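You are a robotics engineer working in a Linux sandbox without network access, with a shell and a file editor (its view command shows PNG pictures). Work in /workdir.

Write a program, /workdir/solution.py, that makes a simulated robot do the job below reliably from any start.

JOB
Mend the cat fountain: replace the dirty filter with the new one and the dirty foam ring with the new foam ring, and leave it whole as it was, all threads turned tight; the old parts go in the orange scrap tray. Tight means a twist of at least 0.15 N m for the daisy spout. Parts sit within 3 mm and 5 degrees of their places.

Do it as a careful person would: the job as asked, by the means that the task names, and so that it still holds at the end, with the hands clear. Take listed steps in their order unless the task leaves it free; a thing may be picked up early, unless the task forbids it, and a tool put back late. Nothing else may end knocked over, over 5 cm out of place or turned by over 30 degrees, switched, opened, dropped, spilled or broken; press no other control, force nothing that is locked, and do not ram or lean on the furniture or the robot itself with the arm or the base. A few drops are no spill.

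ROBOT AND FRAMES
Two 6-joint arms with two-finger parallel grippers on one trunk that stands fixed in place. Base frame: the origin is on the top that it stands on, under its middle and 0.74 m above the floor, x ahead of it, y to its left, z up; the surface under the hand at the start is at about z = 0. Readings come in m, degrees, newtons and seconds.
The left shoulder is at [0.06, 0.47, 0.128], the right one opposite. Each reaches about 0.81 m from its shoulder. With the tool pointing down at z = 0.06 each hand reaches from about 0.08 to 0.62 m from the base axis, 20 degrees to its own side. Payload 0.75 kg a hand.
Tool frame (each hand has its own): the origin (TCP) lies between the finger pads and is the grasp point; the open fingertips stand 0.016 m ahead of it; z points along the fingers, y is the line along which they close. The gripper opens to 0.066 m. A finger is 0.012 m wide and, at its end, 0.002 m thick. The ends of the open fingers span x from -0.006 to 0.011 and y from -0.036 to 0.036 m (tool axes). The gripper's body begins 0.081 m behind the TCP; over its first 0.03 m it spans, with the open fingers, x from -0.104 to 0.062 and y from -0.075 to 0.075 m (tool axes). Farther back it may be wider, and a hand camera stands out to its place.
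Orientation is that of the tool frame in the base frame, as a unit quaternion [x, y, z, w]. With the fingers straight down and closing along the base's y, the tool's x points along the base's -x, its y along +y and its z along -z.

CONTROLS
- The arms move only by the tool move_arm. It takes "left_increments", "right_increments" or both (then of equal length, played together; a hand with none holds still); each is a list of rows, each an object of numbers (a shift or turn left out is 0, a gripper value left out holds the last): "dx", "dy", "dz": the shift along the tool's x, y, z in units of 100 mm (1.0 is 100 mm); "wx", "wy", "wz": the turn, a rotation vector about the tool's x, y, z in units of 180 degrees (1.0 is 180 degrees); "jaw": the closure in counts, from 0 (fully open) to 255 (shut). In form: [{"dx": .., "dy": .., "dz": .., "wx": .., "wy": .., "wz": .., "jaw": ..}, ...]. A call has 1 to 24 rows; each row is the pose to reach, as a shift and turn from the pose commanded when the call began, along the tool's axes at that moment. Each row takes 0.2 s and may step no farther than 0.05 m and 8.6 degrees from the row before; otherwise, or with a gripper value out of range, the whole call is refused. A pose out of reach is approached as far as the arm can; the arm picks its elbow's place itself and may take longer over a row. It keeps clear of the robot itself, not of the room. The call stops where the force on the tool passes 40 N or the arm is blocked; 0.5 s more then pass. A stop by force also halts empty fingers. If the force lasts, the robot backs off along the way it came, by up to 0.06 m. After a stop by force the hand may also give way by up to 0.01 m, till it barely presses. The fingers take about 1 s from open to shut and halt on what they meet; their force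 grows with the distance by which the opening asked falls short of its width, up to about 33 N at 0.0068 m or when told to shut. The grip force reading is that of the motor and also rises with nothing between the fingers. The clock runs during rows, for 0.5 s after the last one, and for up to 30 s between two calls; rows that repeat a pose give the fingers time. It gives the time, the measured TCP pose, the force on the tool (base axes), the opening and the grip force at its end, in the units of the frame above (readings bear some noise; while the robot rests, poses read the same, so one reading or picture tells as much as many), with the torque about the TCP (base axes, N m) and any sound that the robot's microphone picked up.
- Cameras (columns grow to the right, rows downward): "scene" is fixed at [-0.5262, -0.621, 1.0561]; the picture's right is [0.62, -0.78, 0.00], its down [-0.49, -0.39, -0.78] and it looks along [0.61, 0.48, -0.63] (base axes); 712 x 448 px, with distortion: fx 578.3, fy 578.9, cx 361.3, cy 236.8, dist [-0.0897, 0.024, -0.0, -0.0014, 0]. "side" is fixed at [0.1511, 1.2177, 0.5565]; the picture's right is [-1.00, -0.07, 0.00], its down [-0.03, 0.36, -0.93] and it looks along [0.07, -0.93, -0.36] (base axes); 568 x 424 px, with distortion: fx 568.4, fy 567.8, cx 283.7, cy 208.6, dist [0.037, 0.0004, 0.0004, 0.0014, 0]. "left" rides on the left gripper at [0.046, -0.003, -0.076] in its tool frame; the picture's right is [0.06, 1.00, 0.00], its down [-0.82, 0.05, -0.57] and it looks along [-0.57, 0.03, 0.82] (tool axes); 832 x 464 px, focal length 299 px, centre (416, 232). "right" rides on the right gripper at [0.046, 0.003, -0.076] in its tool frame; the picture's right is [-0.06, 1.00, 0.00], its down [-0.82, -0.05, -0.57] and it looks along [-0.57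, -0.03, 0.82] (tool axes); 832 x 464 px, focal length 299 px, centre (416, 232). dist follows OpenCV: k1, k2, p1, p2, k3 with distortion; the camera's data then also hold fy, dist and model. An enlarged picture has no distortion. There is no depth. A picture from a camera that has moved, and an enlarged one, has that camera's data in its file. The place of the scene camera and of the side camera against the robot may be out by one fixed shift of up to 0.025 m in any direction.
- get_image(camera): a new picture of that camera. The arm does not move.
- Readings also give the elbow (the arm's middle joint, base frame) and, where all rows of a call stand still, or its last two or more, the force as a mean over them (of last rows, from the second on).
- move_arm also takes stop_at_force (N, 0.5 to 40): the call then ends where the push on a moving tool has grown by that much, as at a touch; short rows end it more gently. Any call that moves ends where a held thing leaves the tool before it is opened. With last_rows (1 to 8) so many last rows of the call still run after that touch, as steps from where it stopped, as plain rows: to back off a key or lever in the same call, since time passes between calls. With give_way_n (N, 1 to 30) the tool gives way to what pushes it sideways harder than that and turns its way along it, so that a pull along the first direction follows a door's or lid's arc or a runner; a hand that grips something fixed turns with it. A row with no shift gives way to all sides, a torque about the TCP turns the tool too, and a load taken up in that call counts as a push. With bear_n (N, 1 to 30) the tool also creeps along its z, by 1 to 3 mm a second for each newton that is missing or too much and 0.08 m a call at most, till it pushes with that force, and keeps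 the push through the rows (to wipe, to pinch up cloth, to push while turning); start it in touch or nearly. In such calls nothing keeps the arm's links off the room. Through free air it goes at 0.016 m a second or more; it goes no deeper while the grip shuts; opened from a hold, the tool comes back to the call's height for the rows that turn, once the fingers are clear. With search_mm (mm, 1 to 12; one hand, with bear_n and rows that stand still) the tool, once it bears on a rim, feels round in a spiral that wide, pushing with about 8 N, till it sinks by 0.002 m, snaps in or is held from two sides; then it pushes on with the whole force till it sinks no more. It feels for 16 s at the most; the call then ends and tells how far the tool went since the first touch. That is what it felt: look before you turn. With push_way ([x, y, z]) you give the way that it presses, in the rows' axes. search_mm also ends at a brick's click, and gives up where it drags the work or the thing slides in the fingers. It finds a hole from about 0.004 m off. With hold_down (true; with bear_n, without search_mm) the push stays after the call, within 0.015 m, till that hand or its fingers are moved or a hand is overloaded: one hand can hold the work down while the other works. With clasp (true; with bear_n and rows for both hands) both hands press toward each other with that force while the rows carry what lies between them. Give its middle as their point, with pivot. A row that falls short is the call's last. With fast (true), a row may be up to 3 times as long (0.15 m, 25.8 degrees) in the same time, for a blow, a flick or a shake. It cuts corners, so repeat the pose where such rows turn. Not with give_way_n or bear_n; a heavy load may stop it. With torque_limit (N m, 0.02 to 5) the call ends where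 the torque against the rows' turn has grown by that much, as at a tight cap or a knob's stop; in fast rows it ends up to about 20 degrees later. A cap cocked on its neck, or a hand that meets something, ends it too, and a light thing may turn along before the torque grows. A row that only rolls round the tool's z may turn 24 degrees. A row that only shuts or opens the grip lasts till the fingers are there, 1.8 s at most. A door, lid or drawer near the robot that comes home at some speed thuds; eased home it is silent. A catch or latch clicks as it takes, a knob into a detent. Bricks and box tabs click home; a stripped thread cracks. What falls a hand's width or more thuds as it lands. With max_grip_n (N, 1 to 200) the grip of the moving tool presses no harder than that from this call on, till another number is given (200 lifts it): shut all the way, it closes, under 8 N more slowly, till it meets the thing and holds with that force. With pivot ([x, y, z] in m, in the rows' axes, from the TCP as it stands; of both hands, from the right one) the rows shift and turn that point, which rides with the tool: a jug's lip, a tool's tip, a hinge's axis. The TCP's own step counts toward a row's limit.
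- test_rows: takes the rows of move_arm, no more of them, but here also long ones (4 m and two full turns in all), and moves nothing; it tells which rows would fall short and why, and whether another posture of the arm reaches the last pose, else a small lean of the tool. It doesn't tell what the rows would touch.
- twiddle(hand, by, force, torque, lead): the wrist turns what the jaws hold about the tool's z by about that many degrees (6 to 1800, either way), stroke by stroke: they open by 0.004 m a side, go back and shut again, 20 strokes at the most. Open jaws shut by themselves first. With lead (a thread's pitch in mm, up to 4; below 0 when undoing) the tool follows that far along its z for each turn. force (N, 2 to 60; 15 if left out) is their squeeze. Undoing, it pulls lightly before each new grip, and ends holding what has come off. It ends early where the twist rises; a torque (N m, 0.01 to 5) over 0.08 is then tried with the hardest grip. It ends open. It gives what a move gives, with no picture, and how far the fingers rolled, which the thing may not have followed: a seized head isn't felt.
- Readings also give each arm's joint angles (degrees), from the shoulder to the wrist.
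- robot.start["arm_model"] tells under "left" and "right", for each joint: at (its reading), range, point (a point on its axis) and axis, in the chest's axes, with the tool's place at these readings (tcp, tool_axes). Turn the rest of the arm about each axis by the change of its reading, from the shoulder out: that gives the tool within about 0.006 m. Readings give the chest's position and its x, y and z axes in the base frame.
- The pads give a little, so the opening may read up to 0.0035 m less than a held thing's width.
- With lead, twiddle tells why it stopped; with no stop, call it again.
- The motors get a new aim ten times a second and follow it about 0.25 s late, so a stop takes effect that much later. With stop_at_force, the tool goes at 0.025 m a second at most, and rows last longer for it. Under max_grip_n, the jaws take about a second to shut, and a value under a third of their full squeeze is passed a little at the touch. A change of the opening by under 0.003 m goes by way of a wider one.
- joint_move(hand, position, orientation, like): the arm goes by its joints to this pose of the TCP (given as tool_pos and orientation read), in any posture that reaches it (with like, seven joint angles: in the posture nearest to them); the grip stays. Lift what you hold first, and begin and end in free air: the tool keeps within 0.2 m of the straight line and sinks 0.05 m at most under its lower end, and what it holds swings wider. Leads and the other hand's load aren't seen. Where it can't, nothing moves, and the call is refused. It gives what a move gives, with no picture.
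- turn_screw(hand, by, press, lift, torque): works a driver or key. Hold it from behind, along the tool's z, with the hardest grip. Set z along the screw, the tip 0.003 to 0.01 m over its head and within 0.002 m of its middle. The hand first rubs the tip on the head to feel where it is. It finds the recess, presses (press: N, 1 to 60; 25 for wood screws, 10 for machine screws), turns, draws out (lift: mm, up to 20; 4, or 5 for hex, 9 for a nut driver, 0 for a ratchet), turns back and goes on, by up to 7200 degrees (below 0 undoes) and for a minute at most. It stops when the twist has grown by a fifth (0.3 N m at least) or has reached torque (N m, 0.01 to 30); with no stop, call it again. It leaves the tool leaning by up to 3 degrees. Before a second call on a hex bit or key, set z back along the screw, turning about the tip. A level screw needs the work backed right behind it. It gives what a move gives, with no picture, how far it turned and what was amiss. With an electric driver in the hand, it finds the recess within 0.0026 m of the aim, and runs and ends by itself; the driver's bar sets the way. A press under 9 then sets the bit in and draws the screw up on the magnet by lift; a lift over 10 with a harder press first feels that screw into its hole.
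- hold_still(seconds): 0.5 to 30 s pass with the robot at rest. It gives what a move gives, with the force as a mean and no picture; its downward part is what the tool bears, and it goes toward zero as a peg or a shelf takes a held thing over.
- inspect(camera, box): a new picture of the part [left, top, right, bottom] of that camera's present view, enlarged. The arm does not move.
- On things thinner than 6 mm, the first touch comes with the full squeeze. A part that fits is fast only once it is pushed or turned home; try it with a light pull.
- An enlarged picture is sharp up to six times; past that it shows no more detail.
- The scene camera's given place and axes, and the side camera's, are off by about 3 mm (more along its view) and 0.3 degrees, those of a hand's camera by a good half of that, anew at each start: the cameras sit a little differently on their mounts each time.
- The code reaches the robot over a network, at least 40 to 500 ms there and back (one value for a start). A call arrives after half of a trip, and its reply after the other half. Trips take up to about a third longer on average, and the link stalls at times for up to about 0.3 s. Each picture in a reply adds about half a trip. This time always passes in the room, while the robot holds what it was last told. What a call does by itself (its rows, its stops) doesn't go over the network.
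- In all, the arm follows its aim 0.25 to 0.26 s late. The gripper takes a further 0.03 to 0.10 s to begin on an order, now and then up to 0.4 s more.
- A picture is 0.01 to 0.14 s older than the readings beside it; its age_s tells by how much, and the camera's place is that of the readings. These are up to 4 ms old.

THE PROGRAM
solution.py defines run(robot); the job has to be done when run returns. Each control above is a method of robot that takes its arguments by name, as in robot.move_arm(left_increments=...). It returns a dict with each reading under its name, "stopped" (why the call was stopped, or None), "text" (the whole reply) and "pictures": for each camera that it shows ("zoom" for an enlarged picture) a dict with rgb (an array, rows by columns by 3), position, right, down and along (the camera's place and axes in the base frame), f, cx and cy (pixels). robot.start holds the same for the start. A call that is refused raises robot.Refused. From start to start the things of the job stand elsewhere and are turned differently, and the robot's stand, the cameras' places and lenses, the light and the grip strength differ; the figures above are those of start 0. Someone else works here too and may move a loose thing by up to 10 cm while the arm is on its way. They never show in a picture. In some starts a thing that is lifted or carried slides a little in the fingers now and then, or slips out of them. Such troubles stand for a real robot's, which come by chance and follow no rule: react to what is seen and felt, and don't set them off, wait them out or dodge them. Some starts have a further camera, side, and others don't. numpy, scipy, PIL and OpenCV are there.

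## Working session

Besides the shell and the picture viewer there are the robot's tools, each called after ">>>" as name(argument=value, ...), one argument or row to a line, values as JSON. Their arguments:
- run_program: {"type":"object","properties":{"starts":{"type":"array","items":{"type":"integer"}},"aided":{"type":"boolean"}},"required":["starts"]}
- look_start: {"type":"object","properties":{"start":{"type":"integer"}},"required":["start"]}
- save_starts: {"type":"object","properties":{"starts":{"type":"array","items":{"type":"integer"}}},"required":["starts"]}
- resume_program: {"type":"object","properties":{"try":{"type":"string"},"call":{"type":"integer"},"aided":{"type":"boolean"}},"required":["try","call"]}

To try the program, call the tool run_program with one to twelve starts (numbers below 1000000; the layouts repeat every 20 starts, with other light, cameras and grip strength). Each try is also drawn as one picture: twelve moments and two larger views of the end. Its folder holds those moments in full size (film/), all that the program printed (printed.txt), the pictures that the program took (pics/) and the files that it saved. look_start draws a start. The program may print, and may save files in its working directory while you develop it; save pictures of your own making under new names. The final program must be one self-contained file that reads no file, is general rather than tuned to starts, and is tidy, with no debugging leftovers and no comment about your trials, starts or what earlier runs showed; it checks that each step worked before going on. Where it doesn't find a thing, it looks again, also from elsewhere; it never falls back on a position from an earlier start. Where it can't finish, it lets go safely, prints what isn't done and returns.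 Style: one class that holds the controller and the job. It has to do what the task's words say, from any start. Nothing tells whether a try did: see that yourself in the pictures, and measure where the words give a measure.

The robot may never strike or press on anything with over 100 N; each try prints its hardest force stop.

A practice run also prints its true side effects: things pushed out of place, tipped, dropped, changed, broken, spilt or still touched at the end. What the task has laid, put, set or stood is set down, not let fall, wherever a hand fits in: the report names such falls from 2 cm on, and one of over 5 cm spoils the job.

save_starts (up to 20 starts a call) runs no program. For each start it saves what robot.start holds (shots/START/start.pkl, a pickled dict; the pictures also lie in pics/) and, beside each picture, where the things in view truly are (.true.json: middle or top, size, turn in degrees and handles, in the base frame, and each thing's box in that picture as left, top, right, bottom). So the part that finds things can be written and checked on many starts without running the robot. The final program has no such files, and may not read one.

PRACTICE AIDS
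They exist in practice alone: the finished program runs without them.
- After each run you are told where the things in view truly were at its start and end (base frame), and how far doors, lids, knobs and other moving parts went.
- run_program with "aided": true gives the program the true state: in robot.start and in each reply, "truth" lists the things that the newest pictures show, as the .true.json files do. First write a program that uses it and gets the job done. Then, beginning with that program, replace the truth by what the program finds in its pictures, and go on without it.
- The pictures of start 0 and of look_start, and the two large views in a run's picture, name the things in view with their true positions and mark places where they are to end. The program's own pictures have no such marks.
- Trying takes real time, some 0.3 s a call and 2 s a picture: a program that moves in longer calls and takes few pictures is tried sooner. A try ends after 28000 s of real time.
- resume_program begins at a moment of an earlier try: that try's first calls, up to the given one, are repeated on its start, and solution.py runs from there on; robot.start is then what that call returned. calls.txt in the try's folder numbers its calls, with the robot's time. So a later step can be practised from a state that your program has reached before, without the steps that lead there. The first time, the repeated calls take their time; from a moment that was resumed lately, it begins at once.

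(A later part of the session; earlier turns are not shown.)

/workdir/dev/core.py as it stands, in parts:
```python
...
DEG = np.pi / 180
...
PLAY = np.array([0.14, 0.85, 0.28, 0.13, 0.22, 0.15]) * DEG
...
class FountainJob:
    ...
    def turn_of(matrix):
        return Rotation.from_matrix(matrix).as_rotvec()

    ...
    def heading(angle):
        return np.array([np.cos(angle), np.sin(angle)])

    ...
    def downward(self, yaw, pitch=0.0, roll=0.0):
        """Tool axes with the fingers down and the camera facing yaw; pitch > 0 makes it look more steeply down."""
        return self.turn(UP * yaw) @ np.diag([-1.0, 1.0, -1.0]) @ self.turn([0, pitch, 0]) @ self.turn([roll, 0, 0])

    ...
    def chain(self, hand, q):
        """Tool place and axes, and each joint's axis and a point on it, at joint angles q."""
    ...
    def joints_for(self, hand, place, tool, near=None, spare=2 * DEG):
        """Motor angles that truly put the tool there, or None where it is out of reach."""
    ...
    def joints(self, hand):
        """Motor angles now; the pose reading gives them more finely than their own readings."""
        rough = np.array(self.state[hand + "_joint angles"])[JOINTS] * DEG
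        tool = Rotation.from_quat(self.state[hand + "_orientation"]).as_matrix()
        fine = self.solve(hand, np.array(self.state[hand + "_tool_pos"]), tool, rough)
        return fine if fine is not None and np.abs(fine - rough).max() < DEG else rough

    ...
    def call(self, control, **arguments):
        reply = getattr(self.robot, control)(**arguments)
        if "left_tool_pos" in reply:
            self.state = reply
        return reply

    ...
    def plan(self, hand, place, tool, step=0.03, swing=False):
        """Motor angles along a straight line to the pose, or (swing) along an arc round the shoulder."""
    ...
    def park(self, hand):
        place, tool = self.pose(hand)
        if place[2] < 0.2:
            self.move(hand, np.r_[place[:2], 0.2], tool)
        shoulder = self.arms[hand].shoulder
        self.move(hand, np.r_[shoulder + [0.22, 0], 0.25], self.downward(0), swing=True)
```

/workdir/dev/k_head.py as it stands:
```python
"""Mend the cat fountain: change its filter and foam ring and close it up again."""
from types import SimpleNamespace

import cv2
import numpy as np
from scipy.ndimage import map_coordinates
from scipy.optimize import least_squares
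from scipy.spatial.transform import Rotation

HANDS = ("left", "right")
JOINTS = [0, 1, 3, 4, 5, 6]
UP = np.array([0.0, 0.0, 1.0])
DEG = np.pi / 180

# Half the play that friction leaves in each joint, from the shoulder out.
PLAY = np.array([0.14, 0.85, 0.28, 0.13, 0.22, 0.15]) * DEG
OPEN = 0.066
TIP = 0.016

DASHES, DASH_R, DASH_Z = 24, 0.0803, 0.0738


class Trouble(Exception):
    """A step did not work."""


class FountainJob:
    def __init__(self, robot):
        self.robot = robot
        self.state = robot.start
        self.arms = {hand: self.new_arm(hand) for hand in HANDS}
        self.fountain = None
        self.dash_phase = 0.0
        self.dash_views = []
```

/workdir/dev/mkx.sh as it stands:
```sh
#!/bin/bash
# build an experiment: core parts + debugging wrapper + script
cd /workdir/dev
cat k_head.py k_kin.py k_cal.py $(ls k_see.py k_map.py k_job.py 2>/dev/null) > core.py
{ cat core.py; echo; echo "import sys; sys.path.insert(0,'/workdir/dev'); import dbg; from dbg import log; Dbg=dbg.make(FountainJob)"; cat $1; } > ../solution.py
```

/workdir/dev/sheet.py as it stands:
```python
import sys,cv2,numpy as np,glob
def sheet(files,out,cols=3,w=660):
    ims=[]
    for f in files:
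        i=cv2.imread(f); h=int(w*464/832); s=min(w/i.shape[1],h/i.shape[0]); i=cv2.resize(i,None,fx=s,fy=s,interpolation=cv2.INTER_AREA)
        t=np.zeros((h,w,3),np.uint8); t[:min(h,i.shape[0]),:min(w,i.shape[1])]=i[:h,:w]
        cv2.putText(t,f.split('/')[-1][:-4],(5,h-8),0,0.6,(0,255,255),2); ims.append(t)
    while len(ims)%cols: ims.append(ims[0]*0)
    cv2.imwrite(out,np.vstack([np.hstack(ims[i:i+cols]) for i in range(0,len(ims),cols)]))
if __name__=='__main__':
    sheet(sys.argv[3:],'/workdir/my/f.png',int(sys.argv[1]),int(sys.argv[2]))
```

```bash
cd /workdir; for d in runs/015*; do echo $d; grep -E "^cal|truth|CHECK" $d/dbg.txt | cut -c1-170; done; python dev/sheet.py 3 660 $(for d in runs/015*; do ls $d/v/*.png | tail -2 | head -1; done)
```

```text
runs/015_start0
cal 0.4756605999162898
   truth daisy spout {'centre': [0.22, 0.213, 0.161], 'size': [0.056, 0.056, 0.059], 'yaw': -139.0, 'tilt': 1, 'foot_top_z': [0.131, 0.191]}
   truth cat fountain {'centre': [0.22, 0.212, 0.047], 'size': [0.192, 0.192, 0.094], 'yaw': -108.0, 'tilt': 0, 'foot_top_z': [0.0, 0.094]}
   truth cat fountain {'centre': [0.22, 0.212, 0.047], 'size': [0.192, 0.192, 0.094], 'yaw': -108.0, 'tilt': 0, 'foot_top_z': [0.0, 0.094]}
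   truth new filter {'centre': [0.217, 0.347, 0.007], 'size': [0.056, 0.056, 0.014], 'yaw': -94.0, 'tilt': 0, 'foot_top_z': [0.0, 0.014]}
   truth new foam ring {'centre': [0.205, 0.267, 0.02], 'size': [0.052, 0.052, 0.018], 'yaw': -89.0, 'tilt': 1, 'foot_top_z': [0.011, 0.03]}
CHECKPOINT 100 
runs/015_start1
cal 0.5821832576532295
   truth daisy spout {'centre': [0.192, 0.147, 0.114], 'size': [0.056, 0.056, 0.059], 'yaw': 32.0, 'tilt': 0, 'foot_top_z': [0.085, 0.144]}
   truth cat fountain {'centre': [0.192, 0.147, 0.047], 'size': [0.192, 0.192, 0.094], 'yaw': 63.0, 'tilt': 0, 'foot_top_z': [0.0, 0.094]}
   truth cat fountain {'centre': [0.211, 0.15, 0.047], 'size': [0.192, 0.192, 0.094], 'yaw': 62.0, 'tilt': 0, 'foot_top_z': [0.0, 0.094]}
   truth new filter {'centre': [0.207, 0.271, 0.007], 'size': [0.056, 0.056, 0.014], 'yaw': -87.0, 'tilt': 0, 'foot_top_z': [0.0, 0.014]}
   truth new foam ring None
CHECKPOINT 112 
runs/015_start12
cal 0.607118453447191
   truth daisy spout {'centre': [0.243, 0.262, 0.117], 'size': [0.056, 0.056, 0.059], 'yaw': -67.0, 'tilt': 0, 'foot_top_z': [0.088, 0.147]}
   truth cat fountain {'centre': [0.243, 0.262, 0.047], 'size': [0.192, 0.192, 0.094], 'yaw': -30.0, 'tilt': 0, 'foot_top_z': [0.0, 0.094]}
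   truth cat fountain {'centre': [0.188, 0.308, 0.047], 'size': [0.192, 0.192, 0.094], 'yaw': -32.0, 'tilt': 0, 'foot_top_z': [0.0, 0.094]}
   truth new filter {'centre': [0.234, 0.42, 0.007], 'size': [0.056, 0.056, 0.014], 'yaw': -137.0, 'tilt': 0, 'foot_top_z': [0.0, 0.014]}
   truth new foam ring None
CHECKPOINT 108 
runs/015_start13
cal 0.4883462782949474
   truth daisy spout {'centre': [0.083, 0.247, 0.163], 'size': [0.056, 0.056, 0.059], 'yaw': -113.0, 'tilt': 2, 'foot_top_z': [0.132, 0.193]}
   truth cat fountain {'centre': [0.084, 0.246, 0.047], 'size': [0.192, 0.192, 0.094], 'yaw': -82.0, 'tilt': 0, 'foot_top_z': [0.0, 0.094]}
   truth cat fountain {'centre': [0.084, 0.246, 0.047], 'size': [0.192, 0.192, 0.094], 'yaw': -82.0, 'tilt': 0, 'foot_top_z': [0.0, 0.094]}
   truth new filter {'centre': [0.126, 0.285, 0.036], 'size': [0.056, 0.056, 0.014], 'yaw': -31.0, 'tilt': 16, 'foot_top_z': [0.021, 0.052]}
   truth new foam ring {'centre': [0.282, 0.007, 0.009], 'size': [0.052, 0.052, 0.018], 'yaw': -7.0, 'tilt': 0, 'foot_top_z': [0.0, 0.018]}
CHECKPOINT 91 
runs/015_start16
cal 0.6867023682896797
   truth daisy spout {'centre': [0.246, 0.185, 0.161], 'size': [0.056, 0.056, 0.059], 'yaw': -88.0, 'tilt': 1, 'foot_top_z': [0.131, 0.192]}
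   truth cat fountain {'centre': [0.246, 0.187, 0.047], 'size': [0.192, 0.192, 0.094], 'yaw': -56.0, 'tilt': 0, 'foot_top_z': [0.0, 0.094]}
   truth cat fountain {'centre': [0.246, 0.187, 0.047], 'size': [0.192, 0.192, 0.094], 'yaw': -56.0, 'tilt': 0, 'foot_top_z': [0.0, 0.094]}
   truth new filter {'centre': [0.193, 0.208, 0.037], 'size': [0.056, 0.056, 0.014], 'yaw': -95.0, 'tilt': 16, 'foot_top_z': [0.02, 0.054]}
   truth new foam ring {'centre': [0.196, 0.113, 0.017], 'size': [0.052, 0.052, 0.018], 'yaw': -78.0, 'tilt': 7, 'foot_top_z': [0.003, 0.031]}
CHECKPOINT 104 
runs/015_start17
cal 0.5622840503058276
   truth daisy spout {'centre': [0.291, 0.149, 0.159], 'size': [0.056, 0.056, 0.059], 'yaw': -58.0, 'tilt': 1, 'foot_top_z': [0.128, 0.189]}
   truth cat fountain {'centre': [0.29, 0.149, 0.047], 'size': [0.192, 0.192, 0.094], 'yaw': -25.0, 'tilt': 0, 'foot_top_z': [0.0, 0.094]}
   truth cat fountain {'centre': [0.29, 0.149, 0.047], 'size': [0.192, 0.192, 0.094], 'yaw': -25.0, 'tilt': 0, 'foot_top_z': [0.0, 0.094]}
   truth new filter {'centre': [0.218, 0.211, 0.07], 'size': [0.056, 0.056, 0.014], 'yaw': -86.0, 'tilt': 7, 'foot_top_z': [0.059, 0.081]}
   truth new foam ring {'centre': [0.255, 0.105, 0.02], 'size': [0.052, 0.052, 0.018], 'yaw': -81.0, 'tilt': 1, 'foot_top_z': [0.01, 0.03]}
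CHECKPOINT 105 
runs/015_start5
cal 0.600751230347647
   truth daisy spout {'centre': [0.289, 0.163, 0.163], 'size': [0.056, 0.056, 0.059], 'yaw': -132.0, 'tilt': 8, 'foot_top_z': [0.13, 0.196]}
   truth cat fountain {'centre': [0.288, 0.166, 0.047], 'size': [0.192, 0.192, 0.094], 'yaw': -66.0, 'tilt': 0, 'foot_top_z': [0.0, 0.094]}
   truth cat fountain {'centre': [0.288, 0.166, 0.047], 'size': [0.192, 0.192, 0.094], 'yaw': -66.0, 'tilt': 0, 'foot_top_z': [0.0, 0.094]}
   truth new filter {'centre': [0.219, 0.271, 0.007], 'size': [0.056, 0.056, 0.014], 'yaw': -86.0, 'tilt': 0, 'foot_top_z': [0.0, 0.014]}
   truth new foam ring {'centre': [0.242, 0.133, 0.021], 'size': [0.052, 0.052, 0.018], 'yaw': -42.0, 'tilt': 2, 'foot_top_z': [0.01, 0.031]}
CHECKPOINT 111 
runs/015_start8
cal 0.4822968524048458
   truth daisy spout {'centre': [0.184, 0.093, 0.155], 'size': [0.056, 0.056, 0.059], 'yaw': -154.0, 'tilt': 2, 'foot_top_z': [0.124, 0.185]}
   truth cat fountain {'centre': [0.183, 0.096, 0.082], 'size': [0.192, 0.192, 0.094], 'yaw': -110.0, 'tilt': 2, 'foot_top_z': [0.029, 0.134]}
runs/015_start9
cal 0.5039955146343763
   truth daisy spout {'centre': [0.147, 0.18, 0.164], 'size': [0.056, 0.056, 0.059], 'yaw': -96.0, 'tilt': 0, 'foot_top_z': [0.134, 0.194]}
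   truth cat fountain {'centre': [0.147, 0.182, 0.047], 'size': [0.192, 0.192, 0.094], 'yaw': -67.0, 'tilt': 0, 'foot_top_z': [0.0, 0.094]}
   truth cat fountain {'centre': [0.147, 0.182, 0.047], 'size': [0.192, 0.192, 0.094], 'yaw': -67.0, 'tilt': 0, 'foot_top_z': [0.0, 0.094]}
   truth new filter {'centre': [0.178, 0.23, 0.035], 'size': [0.056, 0.056, 0.014], 'yaw': -107.0, 'tilt': 19, 'foot_top_z': [0.019, 0.052]}
   truth new foam ring {'centre': [0.157, 0.126, 0.02], 'size': [0.052, 0.052, 0.018], 'yaw': -93.0, 'tilt': 2, 'foot_top_z': [0.01, 0.03]}
CHECKPOINT 108 
```

View /workdir/my/f.png

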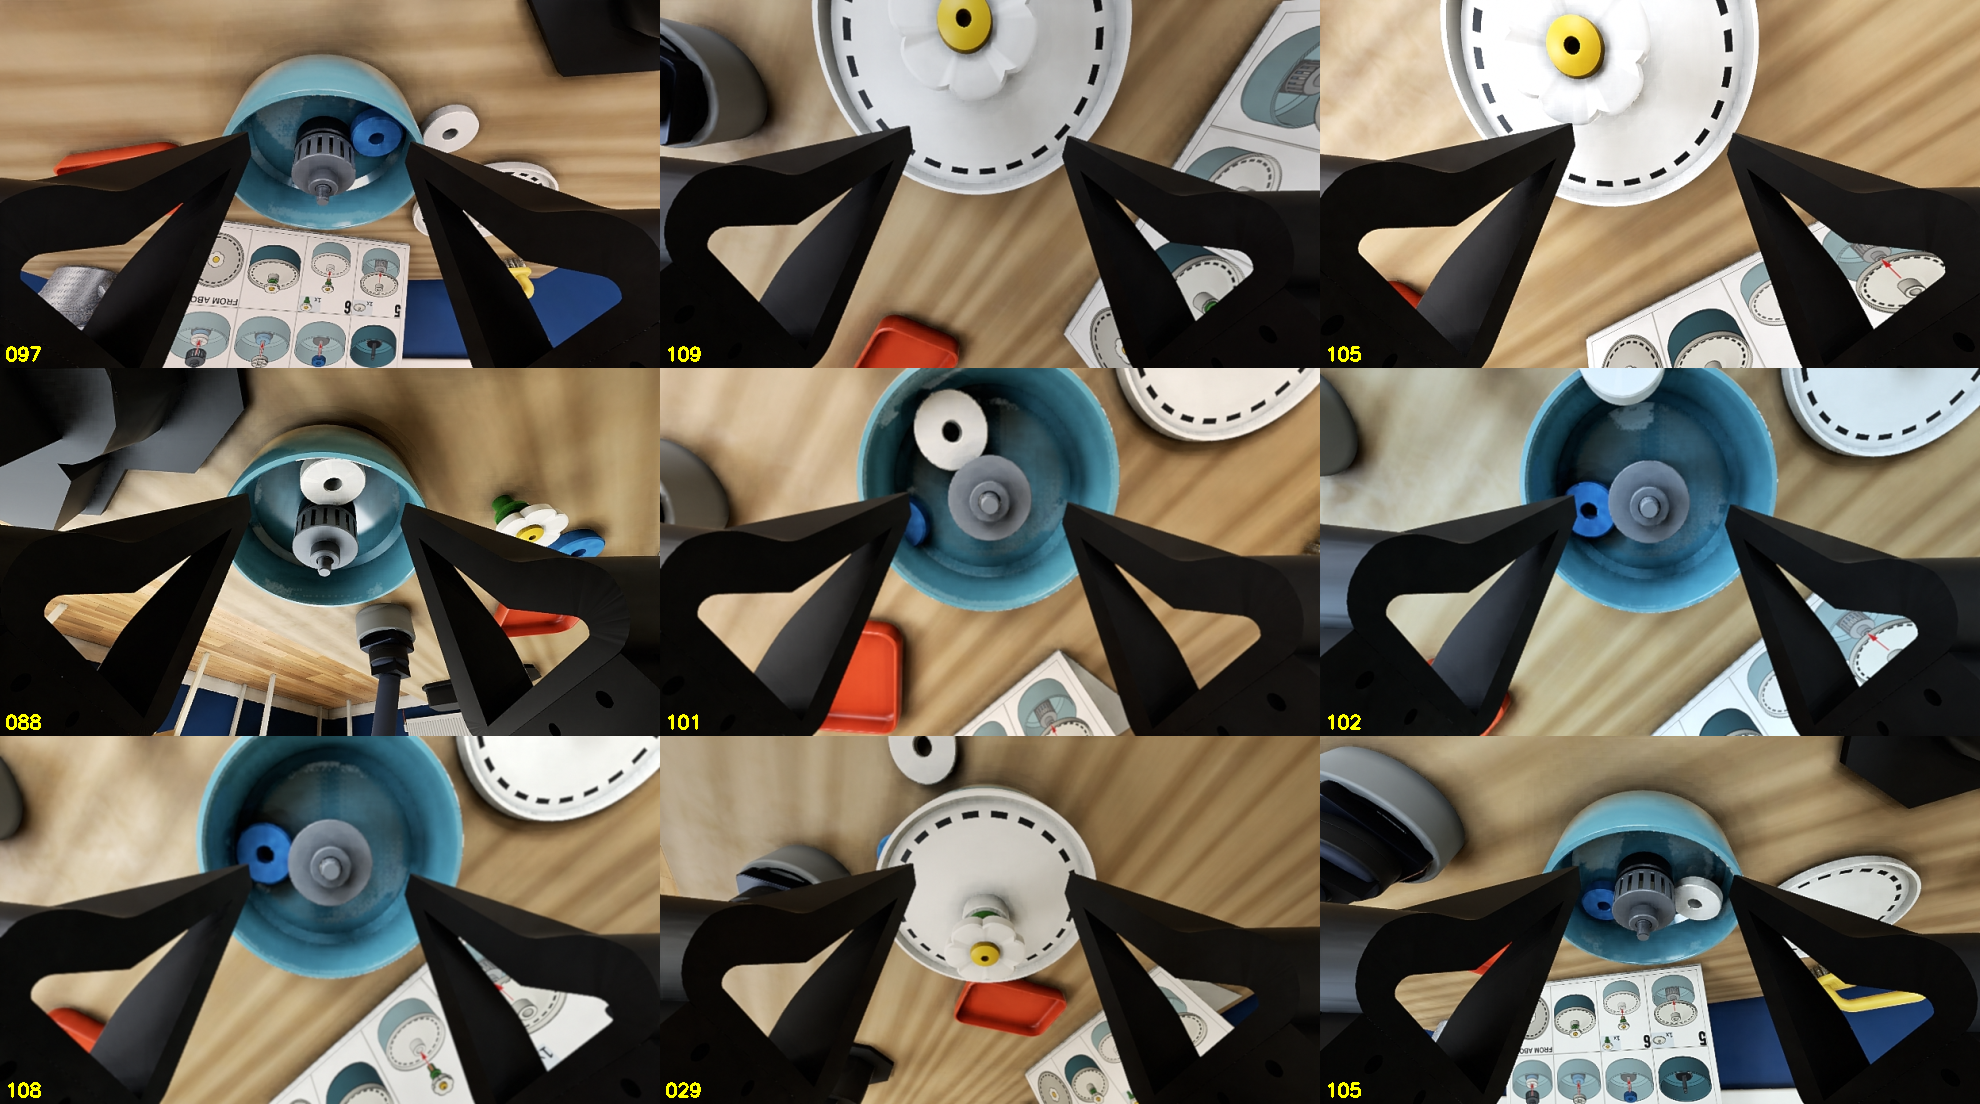

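```bash
cd /workdir; for n in 1 12 5; do echo == $n; cat runs/015_start$n/dbg.txt | sed -n '/^cal/,/truth daisy/p' | sed -e "s/move_arm {'\(.\)[a-z]*_increments': /mv \1/" | cut -c1-150 | awk '!/mv l1}/' | head -44; done
```

```text
== 1
cal 0.5821832576532295
spot (np.float64(0.043186924336248704), array([0.31, 0.44]))
spot (np.float64(0.04623675671793598), array([0.07, 0.18]))
#30 t=66 mv l5} p [250.2 115.2 178. ] tilt [-0.2  0.3] yaw -62 F [-6.1, 10.5, -5.1] Mz 0.05 gap 66.3 0.0 
#32 t=69 mv l7} p [251.5 113.  136.6] tilt [ 0.2 -0.3] yaw -62 F [0.3, -1.1, 4.8] Mz 0.03 gap 66.3 0.1 
#36 t=76 mv l9} p [251.  114.7 137.9] tilt [ 0.4 -0.5] yaw -208 F [2.7, -3.4, -3.3] Mz 0.05 gap 66.3 0.0 
#39 t=80 mv l2, 'max_grip_n': 15} p [251.3 114.8 133.4] tilt [0.2 0.2] yaw -208 F [0.4, -0.5, 4.0] Mz -0.02 gap 52.1 13.1 
#40 t=85 mv l21} p [249.4 115.6 134.7] tilt [-0.5  0.5] yaw -108 F [-3.1, 5.5, -16.8] Mz 0.07 gap 52.1 13.3 
#41 t=90 mv l21} p [250.6 114.5 135.9] tilt [-0.4  0.2] yaw -9 F [1.1, -3.5, -12.3] Mz -0.01 gap 52.1 13.6 
#42 t=96 mv l21} p [251.1 114.5 136. ] tilt [-0.   0.2] yaw -268 F [1.9, -2.0, -16.0] Mz -0.01 gap 52.1 13.2 
#43 t=97 mv l2} p [249.8 114.2 136. ] tilt [-0.2  0.2] yaw -269 F [3.3, -7.8, -9.4] Mz -0.01 gap 66.1 0.0 
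#44 t=100 mv l9} p [251.8 112.8 140.2] tilt [ 0.4 -0.6] yaw -66 F [3.8, -4.7, -7.5] Mz 0.21 gap 66.1 0.2 
#45 t=102 mv l8} p [250.9 112.2 144. ] tilt [ 0.4 -0.6] yaw -207 F [3.4, -6.5, -2.5] Mz 0.03 gap 66.1 0.0 
#49 t=109 mv l2, 'max_grip_n': 15} p [250.3 114.2 137.7] tilt [0.1 0.3] yaw -208 F [4.7, -6.5, -2.1] Mz -0.06 gap 0.0 4.6 
#50 t=115 mv l21} p [252.2 113.6 139.2] tilt [-0.  -0.3] yaw -108 F [4.9, -9.4, 1.2] Mz -0.03 gap 0.0 4.2 
#51 t=120 mv l21} p [249.6 115.6 139. ] tilt [-0.1  0.3] yaw -8 F [2.9, -5.1, -1.2] Mz -0.05 gap 0.0 4.5 
#52 t=125 mv l21} p [252.3 113.9 141.5] tilt [ 0.2 -0.4] yaw -268 F [-1.2, -1.0, -6.0] Mz -0.05 gap 0.0 4.7 
#53 t=127 mv l2} p [252.4 114.1 142.3] tilt [ 0.4 -0.4] yaw -268 F [3.3, -4.8, -3.4] Mz 0.01 gap 65.9 0.1 
#54 t=130 mv l9} p [252.7 113.6 143.6] tilt [ 0.4 -0.5] yaw -66 F [2.0, -3.2, -2.4] Mz 0.0 gap 65.9 0.0 
#55 t=132 mv l8} p [252.6 113.5 144. ] tilt [ 0.4 -0.5] yaw -207 F [1.0, -2.4, -3.5] Mz -0.03 gap 65.9 0.0 
#59 t=140 mv l2, 'max_grip_n': 15} p [251.4 114.8 140.6] tilt [0.3 0.1] yaw -208 F [4.8, -8.6, -0.3] Mz -0.02 gap 0.0 3.6 
#60 t=145 mv l21} p [249.8 114.2 142.1] tilt [-0.2 -0.2] yaw -108 F [3.5, -7.9, -0.4] Mz -0.08 gap 0.0 3.8 
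#61 t=150 mv l21} p [250.4 114.5 140.2] tilt [-0.2  0.3] yaw -8 F [-3.7, 6.8, -0.8] Mz -0.04 gap 0.0 4.0 
#62 t=155 mv l21} p [251.4 114.4 142.9] tilt [0.1 0. ] yaw -268 F [2.2, -3.7, -4.4] Mz -0.03 gap 0.0 4.2 
#63 t=157 mv l2} p [251.  113.4 143.3] tilt [ 0.1 -0.2] yaw -268 F [1.1, -2.9, -3.2] Mz 0.04 gap 65.7 0.0 
#64 t=160 mv l9} p [251.4 113.7 144.8] tilt [ 0.2 -0.2] yaw -66 F [3.5, -5.1, -1.6] Mz -0.02 gap 65.7 0.0 
#65 t=163 mv l8} p [251.4 113.6 145.5] tilt [ 0.2 -0.2] yaw -208 F [4.4, -8.0, 0.1] Mz 0.01 gap 65.7 0.1 
#69 t=170 mv l2, 'max_grip_n': 15} p [250.7 114.  143.4] tilt [0.3 0. ] yaw -208 F [0.5, 0.6, 1.4] Mz -0.02 gap 0.0 0.2 
#70 t=175 mv l21} p [251.4 114.  142.5] tilt [-0.4  0.3] yaw -108 F [0.2, -1.4, 1.0] Mz -0.08 gap 0.0 0.0 
#71 t=180 mv l21} p [251.2 114.3 142.5] tilt [-0.2  0.2] yaw -8 F [2.4, -2.8, -3.9] Mz 0.02 gap 0.0 0.1 
#72 t=185 mv l21} p [250.3 115.3 146.8] tilt [0.1 0.1] yaw -268 F [4.1, -4.9, -2.8] Mz -0.06 gap 0.0 0.1 
#73 t=188 mv l9} p [250.7 115.4 186.4] tilt [-0.   0.2] yaw -268 F [-0.7, -0.8, -5.9] Mz 0.05 gap 0.0 0.1 
#74 t=191 mv l9} p [250.9 114.5 188. ] tilt [ 0.  -0.3] yaw -58 F [3.0, -4.8, -2.3] Mz 0.04 gap 0.0 0.0 
#75 look left
   truth daisy spout {'centre': [0.192, 0.147, 0.114], 'size': [0.056, 0.056, 0.059], 'yaw': 32.0, 'tilt': 0, 'foot_top_z': [0.085, 0.144]}
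== 12
cal 0.607118453447191
spot (np.float64(0.04509017311914156), array([0.38, 0.48]))
spot (np.float64(0.04626551208329711), array([0.18, 0.11]))
#30 t=53 mv l5} p [307.6 244.5 176.3] tilt [-0.4  0.3] yaw -42 F [-9.3, 8.6, -5.5] Mz 0.02 gap 66.1 0.1 
#32 t=56 mv l7} p [311.1 243.  139. ] tilt [ 0.2 -0.2] yaw -42 F [2.0, -1.7, 6.4] Mz 0.0 gap 66.1 0.1 
#34 t=60 mv l9} p [308.8 244.9 134.3] tilt [-0.1  0.5] yaw -190 F [-1.5, 1.1, -0.5] Mz 0.06 gap 66.1 0.1 
#36 t=63 mv l2, 'max_grip_n': 15} p [309.  245.2 138.2] tilt [0.5 0.1] yaw -190 F [5.8, -2.3, 0.7] Mz -0.06 gap 53.5 16.1 
#37 t=68 mv l21} p [309.2 244.7 138.6] tilt [ 0.2 -0.2] yaw -90 F [-3.7, 5.2, 12.5] Mz 0.01 gap 53.5 15.7 
#38 t=73 mv l21} p [309.9 244.9 138.7] tilt [ 0.3 -0.1] yaw 9 F [-7.2, 8.5, 11.3] Mz -0.12 gap 53.7 15.9 
#39 t=78 mv l21} p [309.5 245.5 139.5] tilt [-0.  0.] yaw -251 F [-6.7, 7.5, 11.2] Mz -0.12 gap 53.7 15.8 
#40 t=80 mv l2} p [309.6 245.6 139.6] tilt [-0.  0.] yaw -251 F [-0.1, -0.2, -0.1] Mz 0.0 gap 65.9 0.0 
#41 t=83 mv l9} p [309.  242.4 134.3] tilt [-0.5  0.1] yaw -48 F [0.2, 1.2, 2.4] Mz 0.02 gap 65.9 0.1 
#42 t=86 mv l8} p [308.7 242.5 134. ] tilt [-0.5  0.2] yaw -188 F [-5.3, 4.9, -1.2] Mz 0.07 gap 65.9 0.0 
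#46 t=90 mv l2, 'max_grip_n': 15} p [308.8 244.9 135.2] tilt [-0.5  0.3] yaw -189 F [-7.2, 5.5, -0.2] Mz -0.01 gap 52.0 13.1 
#47 t=96 mv l21} p [309.4 244.6 136.3] tilt [-0.6 -0. ] yaw -89 F [4.8, -4.4, -12.5] Mz -0.05 gap 52.0 13.7 
#48 t=100 mv l21} p [307.5 244.2 138.2] tilt [-0.1  0.5] yaw 11 F [7.8, -5.7, -12.8] Mz -0.02 gap 52.0 13.3 
#49 t=106 mv l21} p [308.8 246.  139.6] tilt [-0.2  0.4] yaw -249 F [0.9, -0.6, -17.2] Mz -0.03 gap 52.0 13.5 
#50 t=107 mv l2} p [308.2 244.9 139.7] tilt [-0.2  0.3] yaw -249 F [1.5, -2.4, -15.1] Mz -0.05 gap 65.6 0.1 
#51 t=110 mv l9} p [311.8 243.6 146.3] tilt [ 1.3 -1. ] yaw -47 F [2.6, -2.7, -8.7] Mz 0.24 gap 66.0 0.2 
#52 t=112 mv l8} p [312.2 243.2 149.5] tilt [ 1.5 -1.1] yaw -190 F [3.4, -3.6, -1.7] Mz 0.0 gap 65.9 0.1 
#56 t=119 mv l2, 'max_grip_n': 15} p [309.5 243.7 141.7] tilt [-0.1 -0.1] yaw -190 F [3.7, -3.6, -1.8] Mz -0.03 gap 0.1 25.5 
#57 t=124 mv l21} p [308.7 244.8 142.5] tilt [0.  0.1] yaw -90 F [5.1, -5.2, -1.8] Mz 0.01 gap 0.1 26.1 
#58 t=129 mv l21} p [307.7 244.1 142.8] tilt [-0.3 -0.1] yaw 10 F [-1.4, 1.7, -1.5] Mz -0.06 gap 0.1 25.5 
#59 t=134 mv l21} p [309.  243.5 144.1] tilt [ 0.1 -0.1] yaw -250 F [-1.4, 1.6, -1.4] Mz -0.01 gap 0.1 25.7 
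#60 t=136 mv l2} p [309.1 243.4 144.3] tilt [ 0.2 -0.2] yaw -250 F [-2.2, 1.5, -1.8] Mz 0.02 gap 66.1 0.2 
#61 t=139 mv l9} p [309.2 243.1 145.2] tilt [ 0.2 -0.2] yaw -48 F [0.2, 1.3, 1.5] Mz 0.04 gap 66.1 0.1 
#62 t=141 mv l8} p [309.2 243.3 145.4] tilt [ 0.2 -0.1] yaw -189 F [-1.1, 0.9, -0.2] Mz -0.01 gap 66.1 0.1 
#66 t=148 mv l2, 'max_grip_n': 15} p [309.7 244.1 143.8] tilt [ 0.1 -0. ] yaw -190 F [2.6, -2.4, -4.4] Mz 0.0 gap 0.0 1.3 
#67 t=153 mv l21} p [309.3 244.6 145.1] tilt [-0.2 -0.3] yaw -90 F [3.4, -3.6, -1.6] Mz -0.06 gap 0.0 1.8 
#68 t=158 mv l21} p [308.3 244.7 144.9] tilt [-0.1  0.1] yaw 10 F [-3.8, 3.4, -1.8] Mz -0.01 gap 0.0 1.1 
#69 t=164 mv l21} p [309.7 244.5 146.3] tilt [-0.1 -0.1] yaw -250 F [-1.0, 0.4, 0.2] Mz -0.05 gap 0.0 1.6 
#70 t=166 mv l9} p [309.2 245.  184.4] tilt [-0.2  0. ] yaw -249 F [0.4, 0.1, -8.7] Mz -0.02 gap 0.0 1.2 
#71 t=169 mv l9} p [308.9 245.3 185.9] tilt [-0.   0.3] yaw -39 F [-1.5, 1.7, -6.4] Mz 0.0 gap 0.0 1.6 
#72 look left
   truth daisy spout {'centre': [0.243, 0.262, 0.117], 'size': [0.056, 0.056, 0.059], 'yaw': -67.0, 'tilt': 0, 'foot_top_z': [0.088, 0.147]}
== 5
cal 0.600751230347647
spot (np.float64(0.04508435151785646), array([0.36, 0.4 ]))
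spot (np.float64(0.04623867044783364), array([0.1 , 0.17]))
#30 t=56 mv l5} p [295.8 169.9 176.3] tilt [-0.1  0.1] yaw -52 F [-8.4, 9.9, -5.3] Mz 0.0 gap 65.9 0.1 
#34 t=61 mv l7} p [297.5 168.7 139.8] tilt [ 0.1 -0.3] yaw -52 F [2.9, -0.7, 5.0] Mz -0.02 gap 65.9 0.1 
#36 t=64 mv l9} p [296.5 169.5 134.1] tilt [-0.3  0.7] yaw -203 F [1.6, 0.4, 3.8] Mz 0.01 gap 65.9 0.0 
#40 t=69 mv l2, 'max_grip_n': 15} p [297.7 169.3 136.8] tilt [ 0.  -0.1] yaw -203 F [-2.6, 3.1, 4.7] Mz 0.0 gap 53.6 16.3 
#41 t=74 mv l21} p [297.  171.7 137.5] tilt [0.  0.4] yaw -104 F [1.2, 0.6, 3.0] Mz -0.09 gap 53.6 16.2 
#42 t=79 mv l21} p [294.7 170.  138.2] tilt [-0.2  0.2] yaw -4 F [4.7, -4.0, 7.4] Mz -0.07 gap 53.6 16.4 
#43 t=84 mv l21} p [296.6 167.6 138.8] tilt [ 0.1 -0.3] yaw -264 F [-4.6, 5.5, 2.0] Mz -0.09 gap 53.6 15.9 
#44 t=85 mv l2} p [297.  167.2 138.9] tilt [ 0.2 -0.5] yaw -264 F [-3.5, 5.3, 1.1] Mz -0.07 gap 66.0 0.0 
#45 t=88 mv l9} p [298.2 167.4 137.7] tilt [ 0.4 -0.3] yaw -62 F [-4.9, 7.7, -2.0] Mz 0.04 gap 66.0 0.0 
#46 t=90 mv l8} p [298.4 167.3 137.8] tilt [ 0.3 -0.4] yaw -203 F [-0.7, -0.5, 1.9] Mz -0.01 gap 66.0 0.1 
#50 t=95 mv l2, 'max_grip_n': 15} p [297.2 169.4 137.3] tilt [ 0.1 -0.3] yaw -203 F [-1.6, 0.2, 5.1] Mz -0.03 gap 53.7 12.3 
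#51 t=100 mv l21} p [296.7 170.5 138.3] tilt [0.2 0.3] yaw -104 F [-6.0, 11.0, -5.6] Mz -0.01 gap 53.7 12.7 
#52 t=105 mv l21} p [295.7 170.  138.9] tilt [-0.3  0.2] yaw -4 F [3.5, -4.8, -6.5] Mz -0.1 gap 53.7 12.4 
#53 t=110 mv l21} p [296.5 169.5 140.1] tilt [-0.2 -0.1] yaw -264 F [-0.4, 2.7, -13.1] Mz 0.0 gap 53.7 12.4 
#54 t=111 mv l2} p [296.1 168.6 142.4] tilt [ 0.1 -0.3] yaw -264 F [-0.1, 1.1, -6.6] Mz -0.01 gap 66.2 0.0 
#55 t=114 mv l9} p [296.6 167.6 144.3] tilt [ 0.5 -0.6] yaw -62 F [0.8, 1.8, -6.1] Mz 0.02 gap 66.2 0.1 
#56 t=116 mv l8} p [297.  167.3 145.1] tilt [ 0.4 -0.6] yaw -203 F [5.1, -5.6, -0.3] Mz 0.03 gap 66.2 0.0 
#60 t=121 mv l2, 'max_grip_n': 15} p [296.4 169.9 139.3] tilt [-0.   0.2] yaw -203 F [-2.8, 3.5, -6.6] Mz 0.03 gap 53.9 12.4 
#61 t=126 mv l21} p [296.1 170.3 140.1] tilt [-0.3  0.1] yaw -104 F [-3.6, 3.8, -8.0] Mz 0.0 gap 53.9 12.4 
#62 t=131 mv l21} p [295.2 170.3 141.2] tilt [-0.3  0.3] yaw -3 F [-2.0, 5.9, -13.8] Mz 0.0 gap 53.8 15.8 
#63 t=136 mv l21} p [296.9 168.6 142.8] tilt [-0.1  0. ] yaw -263 F [-1.4, 3.0, -12.4] Mz -0.01 gap 53.8 16.2 
#64 t=137 mv l2} p [297.9 167.4 144.4] tilt [ 0.4 -0.3] yaw -263 F [0.2, 0.9, -5.5] Mz 0.0 gap 66.0 0.1 
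#65 t=140 mv l9} p [298.8 166.4 146.7] tilt [ 0.5 -0.6] yaw -61 F [3.2, -2.2, -3.5] Mz 0.0 gap 66.0 0.0 
#66 t=142 mv l8} p [298.7 166.1 147.5] tilt [ 0.5 -0.6] yaw -203 F [2.5, -3.9, -3.0] Mz 0.0 gap 66.0 0.1 
#70 t=147 mv l2, 'max_grip_n': 15} p [295.8 169.7 142.9] tilt [-0.2 -0. ] yaw -204 F [2.2, -2.7, -0.3] Mz 0.01 gap 53.8 16.0 
#71 t=152 mv l21} p [295.7 170.4 143.9] tilt [0.1 0.2] yaw -104 F [-5.7, 7.1, -5.3] Mz -0.04 gap 53.8 16.1 
#72 t=157 mv l21} p [298.5 172.2 144.6] tilt [-0.1  0.4] yaw -4 F [-5.8, 11.6, -0.3] Mz -0.08 gap 53.8 15.1 
#73 t=162 mv l21} p [296.6 168.1 147. ] tilt [ 0.1 -0.4] yaw -264 F [9.9, -9.2, 3.3] Mz -0.06 gap 53.7 15.5 
#74 t=164 mv l9} p [296.5 169.3 184.5] tilt [-0.2 -0.1] yaw -264 F [0.0, 0.0, -8.1] Mz 0.02 gap 53.7 15.3 
#75 t=167 mv l9} p [296.9 169.3 186.8] tilt [ 0.  -0.1] yaw -53 F [-0.7, 1.1, -5.7] Mz 0.01 gap 53.7 15.4 
#76 look left
   truth daisy spout {'centre': [0.289, 0.163, 0.163], 'size': [0.056, 0.056, 0.059], 'yaw': -132.0, 'tilt': 8, 'foot_top_z': [0.13, 0.196]}
```

```bash
cd /workdir; for n in 1 12 5; do echo == $n; cat runs/015_start$n/dbg.txt | sed -n '/^#30 /,/^#40 /p' | sed -e "s/move_arm {'\(.\)[a-z]*_increments': /mv \1/" | cut -c1-150 ; done; cat dev/x1.py | head -30
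```

```text
== 1
#30 t=66 mv l5} p [250.2 115.2 178. ] tilt [-0.2  0.3] yaw -62 F [-6.1, 10.5, -5.1] Mz 0.05 gap 66.3 0.0 
#31 t=67 mv l1} p [250.6 114.5 179.2] tilt [-0.2  0.1] yaw -62 F [-1.2, 1.5, -6.4] Mz 0.02 gap 66.3 0.1 
#32 t=69 mv l7} p [251.5 113.  136.6] tilt [ 0.2 -0.3] yaw -62 F [0.3, -1.1, 4.8] Mz 0.03 gap 66.3 0.1 
#33 t=70 mv l1} p [250.9 114.9 134.2] tilt [ 0.1 -0. ] yaw -62 F [6.4, -11.8, 0.2] Mz -0.02 gap 66.3 0.0 
#34 t=72 mv l1} p [250.9 115.1 134.3] tilt [0.  0.1] yaw -62 F [0.9, -3.1, -6.1] Mz 0.02 gap 66.3 0.2 
#35 t=73 mv l1} p [251.1 115.4 135.4] tilt [ 0.2 -0.1] yaw -62 F [3.1, -4.2, -3.8] Mz 0.0 gap 66.3 0.1 
#36 t=76 mv l9} p [251.  114.7 137.9] tilt [ 0.4 -0.5] yaw -208 F [2.7, -3.4, -3.3] Mz 0.05 gap 66.3 0.0 
#37 t=77 mv l1} p [251.  114.3 137.4] tilt [ 0.2 -0.4] yaw -208 F [-3.9, 6.4, 0.2] Mz 0.04 gap 66.3 0.0 
#38 t=78 mv l1} p [251.1 114.2 135.6] tilt [ 0.1 -0.1] yaw -208 F [-0.2, 2.2, 1.6] Mz -0.02 gap 66.3 0.0 
#39 t=80 mv l2, 'max_grip_n': 15} p [251.3 114.8 133.4] tilt [0.2 0.2] yaw -208 F [0.4, -0.5, 4.0] Mz -0.02 gap 52.1 13.1 
#40 t=85 mv l21} p [249.4 115.6 134.7] tilt [-0.5  0.5] yaw -108 F [-3.1, 5.5, -16.8] Mz 0.07 gap 52.1 13.3 
== 12
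#30 t=53 mv l5} p [307.6 244.5 176.3] tilt [-0.4  0.3] yaw -42 F [-9.3, 8.6, -5.5] Mz 0.02 gap 66.1 0.1 
#31 t=54 mv l1} p [309.6 244.1 179.6] tilt [-0.2  0.1] yaw -42 F [-0.5, -1.0, -6.5] Mz 0.02 gap 66.1 0.1 
#32 t=56 mv l7} p [311.1 243.  139. ] tilt [ 0.2 -0.2] yaw -42 F [2.0, -1.7, 6.4] Mz 0.0 gap 66.1 0.1 
#33 t=58 mv l1} p [309.6 244.7 135.3] tilt [0.2 0.3] yaw -42 F [1.2, -0.4, 5.4] Mz -0.04 gap 66.1 0.1 
#34 t=60 mv l9} p [308.8 244.9 134.3] tilt [-0.1  0.5] yaw -190 F [-1.5, 1.1, -0.5] Mz 0.06 gap 66.1 0.1 
#35 t=61 mv l1} p [308.8 244.8 136.2] tilt [0.2 0.2] yaw -190 F [4.3, -2.7, -4.5] Mz 0.03 gap 66.1 0.0 
#36 t=63 mv l2, 'max_grip_n': 15} p [309.  245.2 138.2] tilt [0.5 0.1] yaw -190 F [5.8, -2.3, 0.7] Mz -0.06 gap 53.5 16.1 
#37 t=68 mv l21} p [309.2 244.7 138.6] tilt [ 0.2 -0.2] yaw -90 F [-3.7, 5.2, 12.5] Mz 0.01 gap 53.5 15.7 
#38 t=73 mv l21} p [309.9 244.9 138.7] tilt [ 0.3 -0.1] yaw 9 F [-7.2, 8.5, 11.3] Mz -0.12 gap 53.7 15.9 
#39 t=78 mv l21} p [309.5 245.5 139.5] tilt [-0.  0.] yaw -251 F [-6.7, 7.5, 11.2] Mz -0.12 gap 53.7 15.8 
#40 t=80 mv l2} p [309.6 245.6 139.6] tilt [-0.  0.] yaw -251 F [-0.1, -0.2, -0.1] Mz 0.0 gap 65.9 0.0 
== 5
#30 t=56 mv l5} p [295.8 169.9 176.3] tilt [-0.1  0.1] yaw -52 F [-8.4, 9.9, -5.3] Mz 0.0 gap 65.9 0.1 
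#31 t=57 mv l1} p [297.1 170.4 177.7] tilt [-0.3 -0.1] yaw -52 F [-0.4, -0.1, -7.1] Mz 0.04 gap 65.9 0.0 
#32 t=58 mv l1} p [298.  169.1 181.1] tilt [ 0.1 -0.4] yaw -52 F [-0.3, 0.6, -6.9] Mz -0.02 gap 65.9 0.1 
#33 t=59 mv l1} p [298.1 169.3 181.7] tilt [ 0.2 -0.5] yaw -52 F [5.6, -6.4, -1.5] Mz -0.01 gap 65.9 0.0 
#34 t=61 mv l7} p [297.5 168.7 139.8] tilt [ 0.1 -0.3] yaw -52 F [2.9, -0.7, 5.0] Mz -0.02 gap 65.9 0.1 
#35 t=62 mv l1} p [296.7 168.8 135.1] tilt [-0.2  0.3] yaw -52 F [-1.3, 3.5, 0.5] Mz 0.02 gap 65.9 0.1 
#36 t=64 mv l9} p [296.5 169.5 134.1] tilt [-0.3  0.7] yaw -203 F [1.6, 0.4, 3.8] Mz 0.01 gap 65.9 0.0 
#37 t=65 mv l1} p [296.6 169.6 134.6] tilt [-0.2  0.5] yaw -203 F [4.7, -3.7, -2.4] Mz 0.0 gap 65.9 0.1 
#38 t=66 mv l1} p [296.3 169.7 137. ] tilt [-0.1  0.2] yaw -203 F [3.0, -4.3, -3.8] Mz 0.01 gap 65.9 0.0 
#39 t=67 mv l1} p [297.4 169.1 137.2] tilt [ 0.  -0.1] yaw -203 F [-1.6, 1.3, 1.9] Mz -0.02 gap 65.9 0.0 
#40 t=69 mv l2, 'max_grip_n': 15} p [297.7 169.3 136.8] tilt [ 0.  -0.1] yaw -203 F [-2.6, 3.1, 4.7] Mz 0.0 gap 53.6 16.3 
def run(robot):
    s=Dbg(robot); c=np.array(s.truths['cat fountain']['centre'])[:2]
    s.park('right'); s.park('left'); h='left'
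    e=s.calibrate(h,c+[0.01,-0.01]); a=s.arms[h]
    log('cal',e,len(a.sightings),a.offsets/DEG,a.mount_error[:3]*1e3,a.mount_error[3:]/DEG,a.fountain,c)
    c=a.fountain; R=s.downward(s.bearing(h,c))
    s.move(h,np.r_[c,0.175],R); s.settle(h,np.r_[c,0.175],R); s.look(h)
    s.move(h,np.r_[c,0.138],R,step=0.01); s.settle(h,np.r_[c,0.138],R); s.look(h)
    s.checkpoint()
    s.zoom('side',np.r_[c,0.11],0.06,'a')
    for k in range(6):
        r=s.call('twiddle',hand=h,by=-180,force=20,lead=-2); s.look(h); s.tell('daisy spout','cat fountain','drinking dish')
        s.checkpoint()
        if s.gap(h)<0.058: break
    s.zoom('side',np.r_[c,0.11],0.06,'b')
```

```bash
cd /workdir/dev; cat > x10.py <<'EOF'
def run(robot):
    s=Dbg(robot); h='left'; s.park('right'); s.park('left'); arm=s.arms[h]; rng=np.random.default_rng(1)
    cmd=[None]
    def send(qs,**kw):
        place,tool=s.chain(h,cmd[0])[:2]; rows=[]
        for q in qs:
            a=s.chain(h,q); rows.append(dict(zip(("dx","dy","dz","wx","wy","wz"),np.r_[tool.T@(a[0]-place)*10,s.turn_of(tool.T@a[1])/np.pi].tolist()),**kw))
        s.call('move_arm',left_increments=rows); cmd[0]=qs[-1]
    def err(goal):
        d=s.joints(h)-goal; e=s.chain(h,s.joints(h))[0]-s.chain(h,goal)[0]; return '%s %s'%((e*1e3).round(1),(d/DEG).round(2))
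    cmd[0]=s.joints(h)+arm.slack
    for k in range(18):
        a=rng.uniform(-70,10)*DEG; r=rng.uniform(0.27,0.48); p=np.r_[arm.shoulder+r*s.heading(a),rng.uniform(0.2,0.24)]; R=s.downward(a)
        path=s.plan(h,p+[0,0,0.03],R,swing=True); 
        for part in np.array_split(np.array(path),1+len(path)//24): send(list(part))
        goal=s.joints_for(h,p,R); send(s.plan(h,p,R,step=0.015)); mode=k%3; log('@',k,'mode',mode,'r %.2f'%r,'raw',err(goal))
        bias=np.zeros(6)
        for it in range(3):
            e=goal-s.joints(h)
            if mode==0:
                lead=np.clip(e/(0.06*DEG),-1,1)*PLAY; send([goal+lead]*3+[goal])
            elif mode==1:
                if it: bias+=e
                send([goal+bias+PLAY*A*(-1)**i for i,A in enumerate(np.linspace(1.6,0.5,10)) for _ in range(2)]+[goal+bias])
            else:
                if it: bias+=e
                send([goal+bias+PLAY*A*(-1)**i for i,A in enumerate(np.linspace(2.5,0.5,12))]+[goal+bias])
            log('@    it',err(goal))
        send([cmd[0]]*8,jaw=100*(k%2)); log('@    hold',err(goal))
EOF
cat xlib.py x10.py > x.py; bash mkx.sh x.py
```

```text
(no output)
```

>>> run_program(
  starts=[3],
  aided=true,
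)

```text
start 3: the program ran to its end; ended at 300 s after 110 calls; force stops 0; side effects: none; picture: runs/016_start3/film.png
truly, at the start (base frame, m): cat fountain middle [0.238, 0.094, 0.047], turned -87.0 degrees; new foam ring middle [0.076, 0.19, 0.009], turned -86.0 degrees; new filter middle [0.068, 0.289, 0.007], turned -86.0 degrees; drinking dish middle [0.238, 0.094, 0.084], turned -87.0 degrees; daisy spout middle [0.238, 0.094, 0.111], turned -87.0 degrees; orange scrap tray top [0.21, -0.26, 0.004], turned -90.0 degrees; leaflet middle [0.54, 0.017, 0.133], turned -102.0 degrees; orange scrap tray middle [0.21, -0.26, 0.013], turned -90.0 degrees; small scrubbing brush middle [0.579, 0.503, 0.042], turned -75.0 degrees
truly, at the end (base frame, m): cat fountain middle [0.238, 0.094, 0.047], turned -87.0 degrees; new foam ring middle [0.076, 0.19, 0.009], turned -86.0 degrees; new filter middle [0.068, 0.289, 0.007], turned -86.0 degrees; drinking dish middle [0.238, 0.094, 0.084], turned -87.0 degrees; daisy spout middle [0.238, 0.094, 0.111], turned -87.0 degrees; orange scrap tray top [0.21, -0.26, 0.004], turned -90.0 degrees; small scrubbing brush middle [0.579, 0.503, 0.042], turned -75.0 degrees; orange scrap tray middle [0.21, -0.26, 0.013], turned -90.0 degrees; watering can middle [0.59, -0.46, 0.106], turned -90.0 degrees
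```

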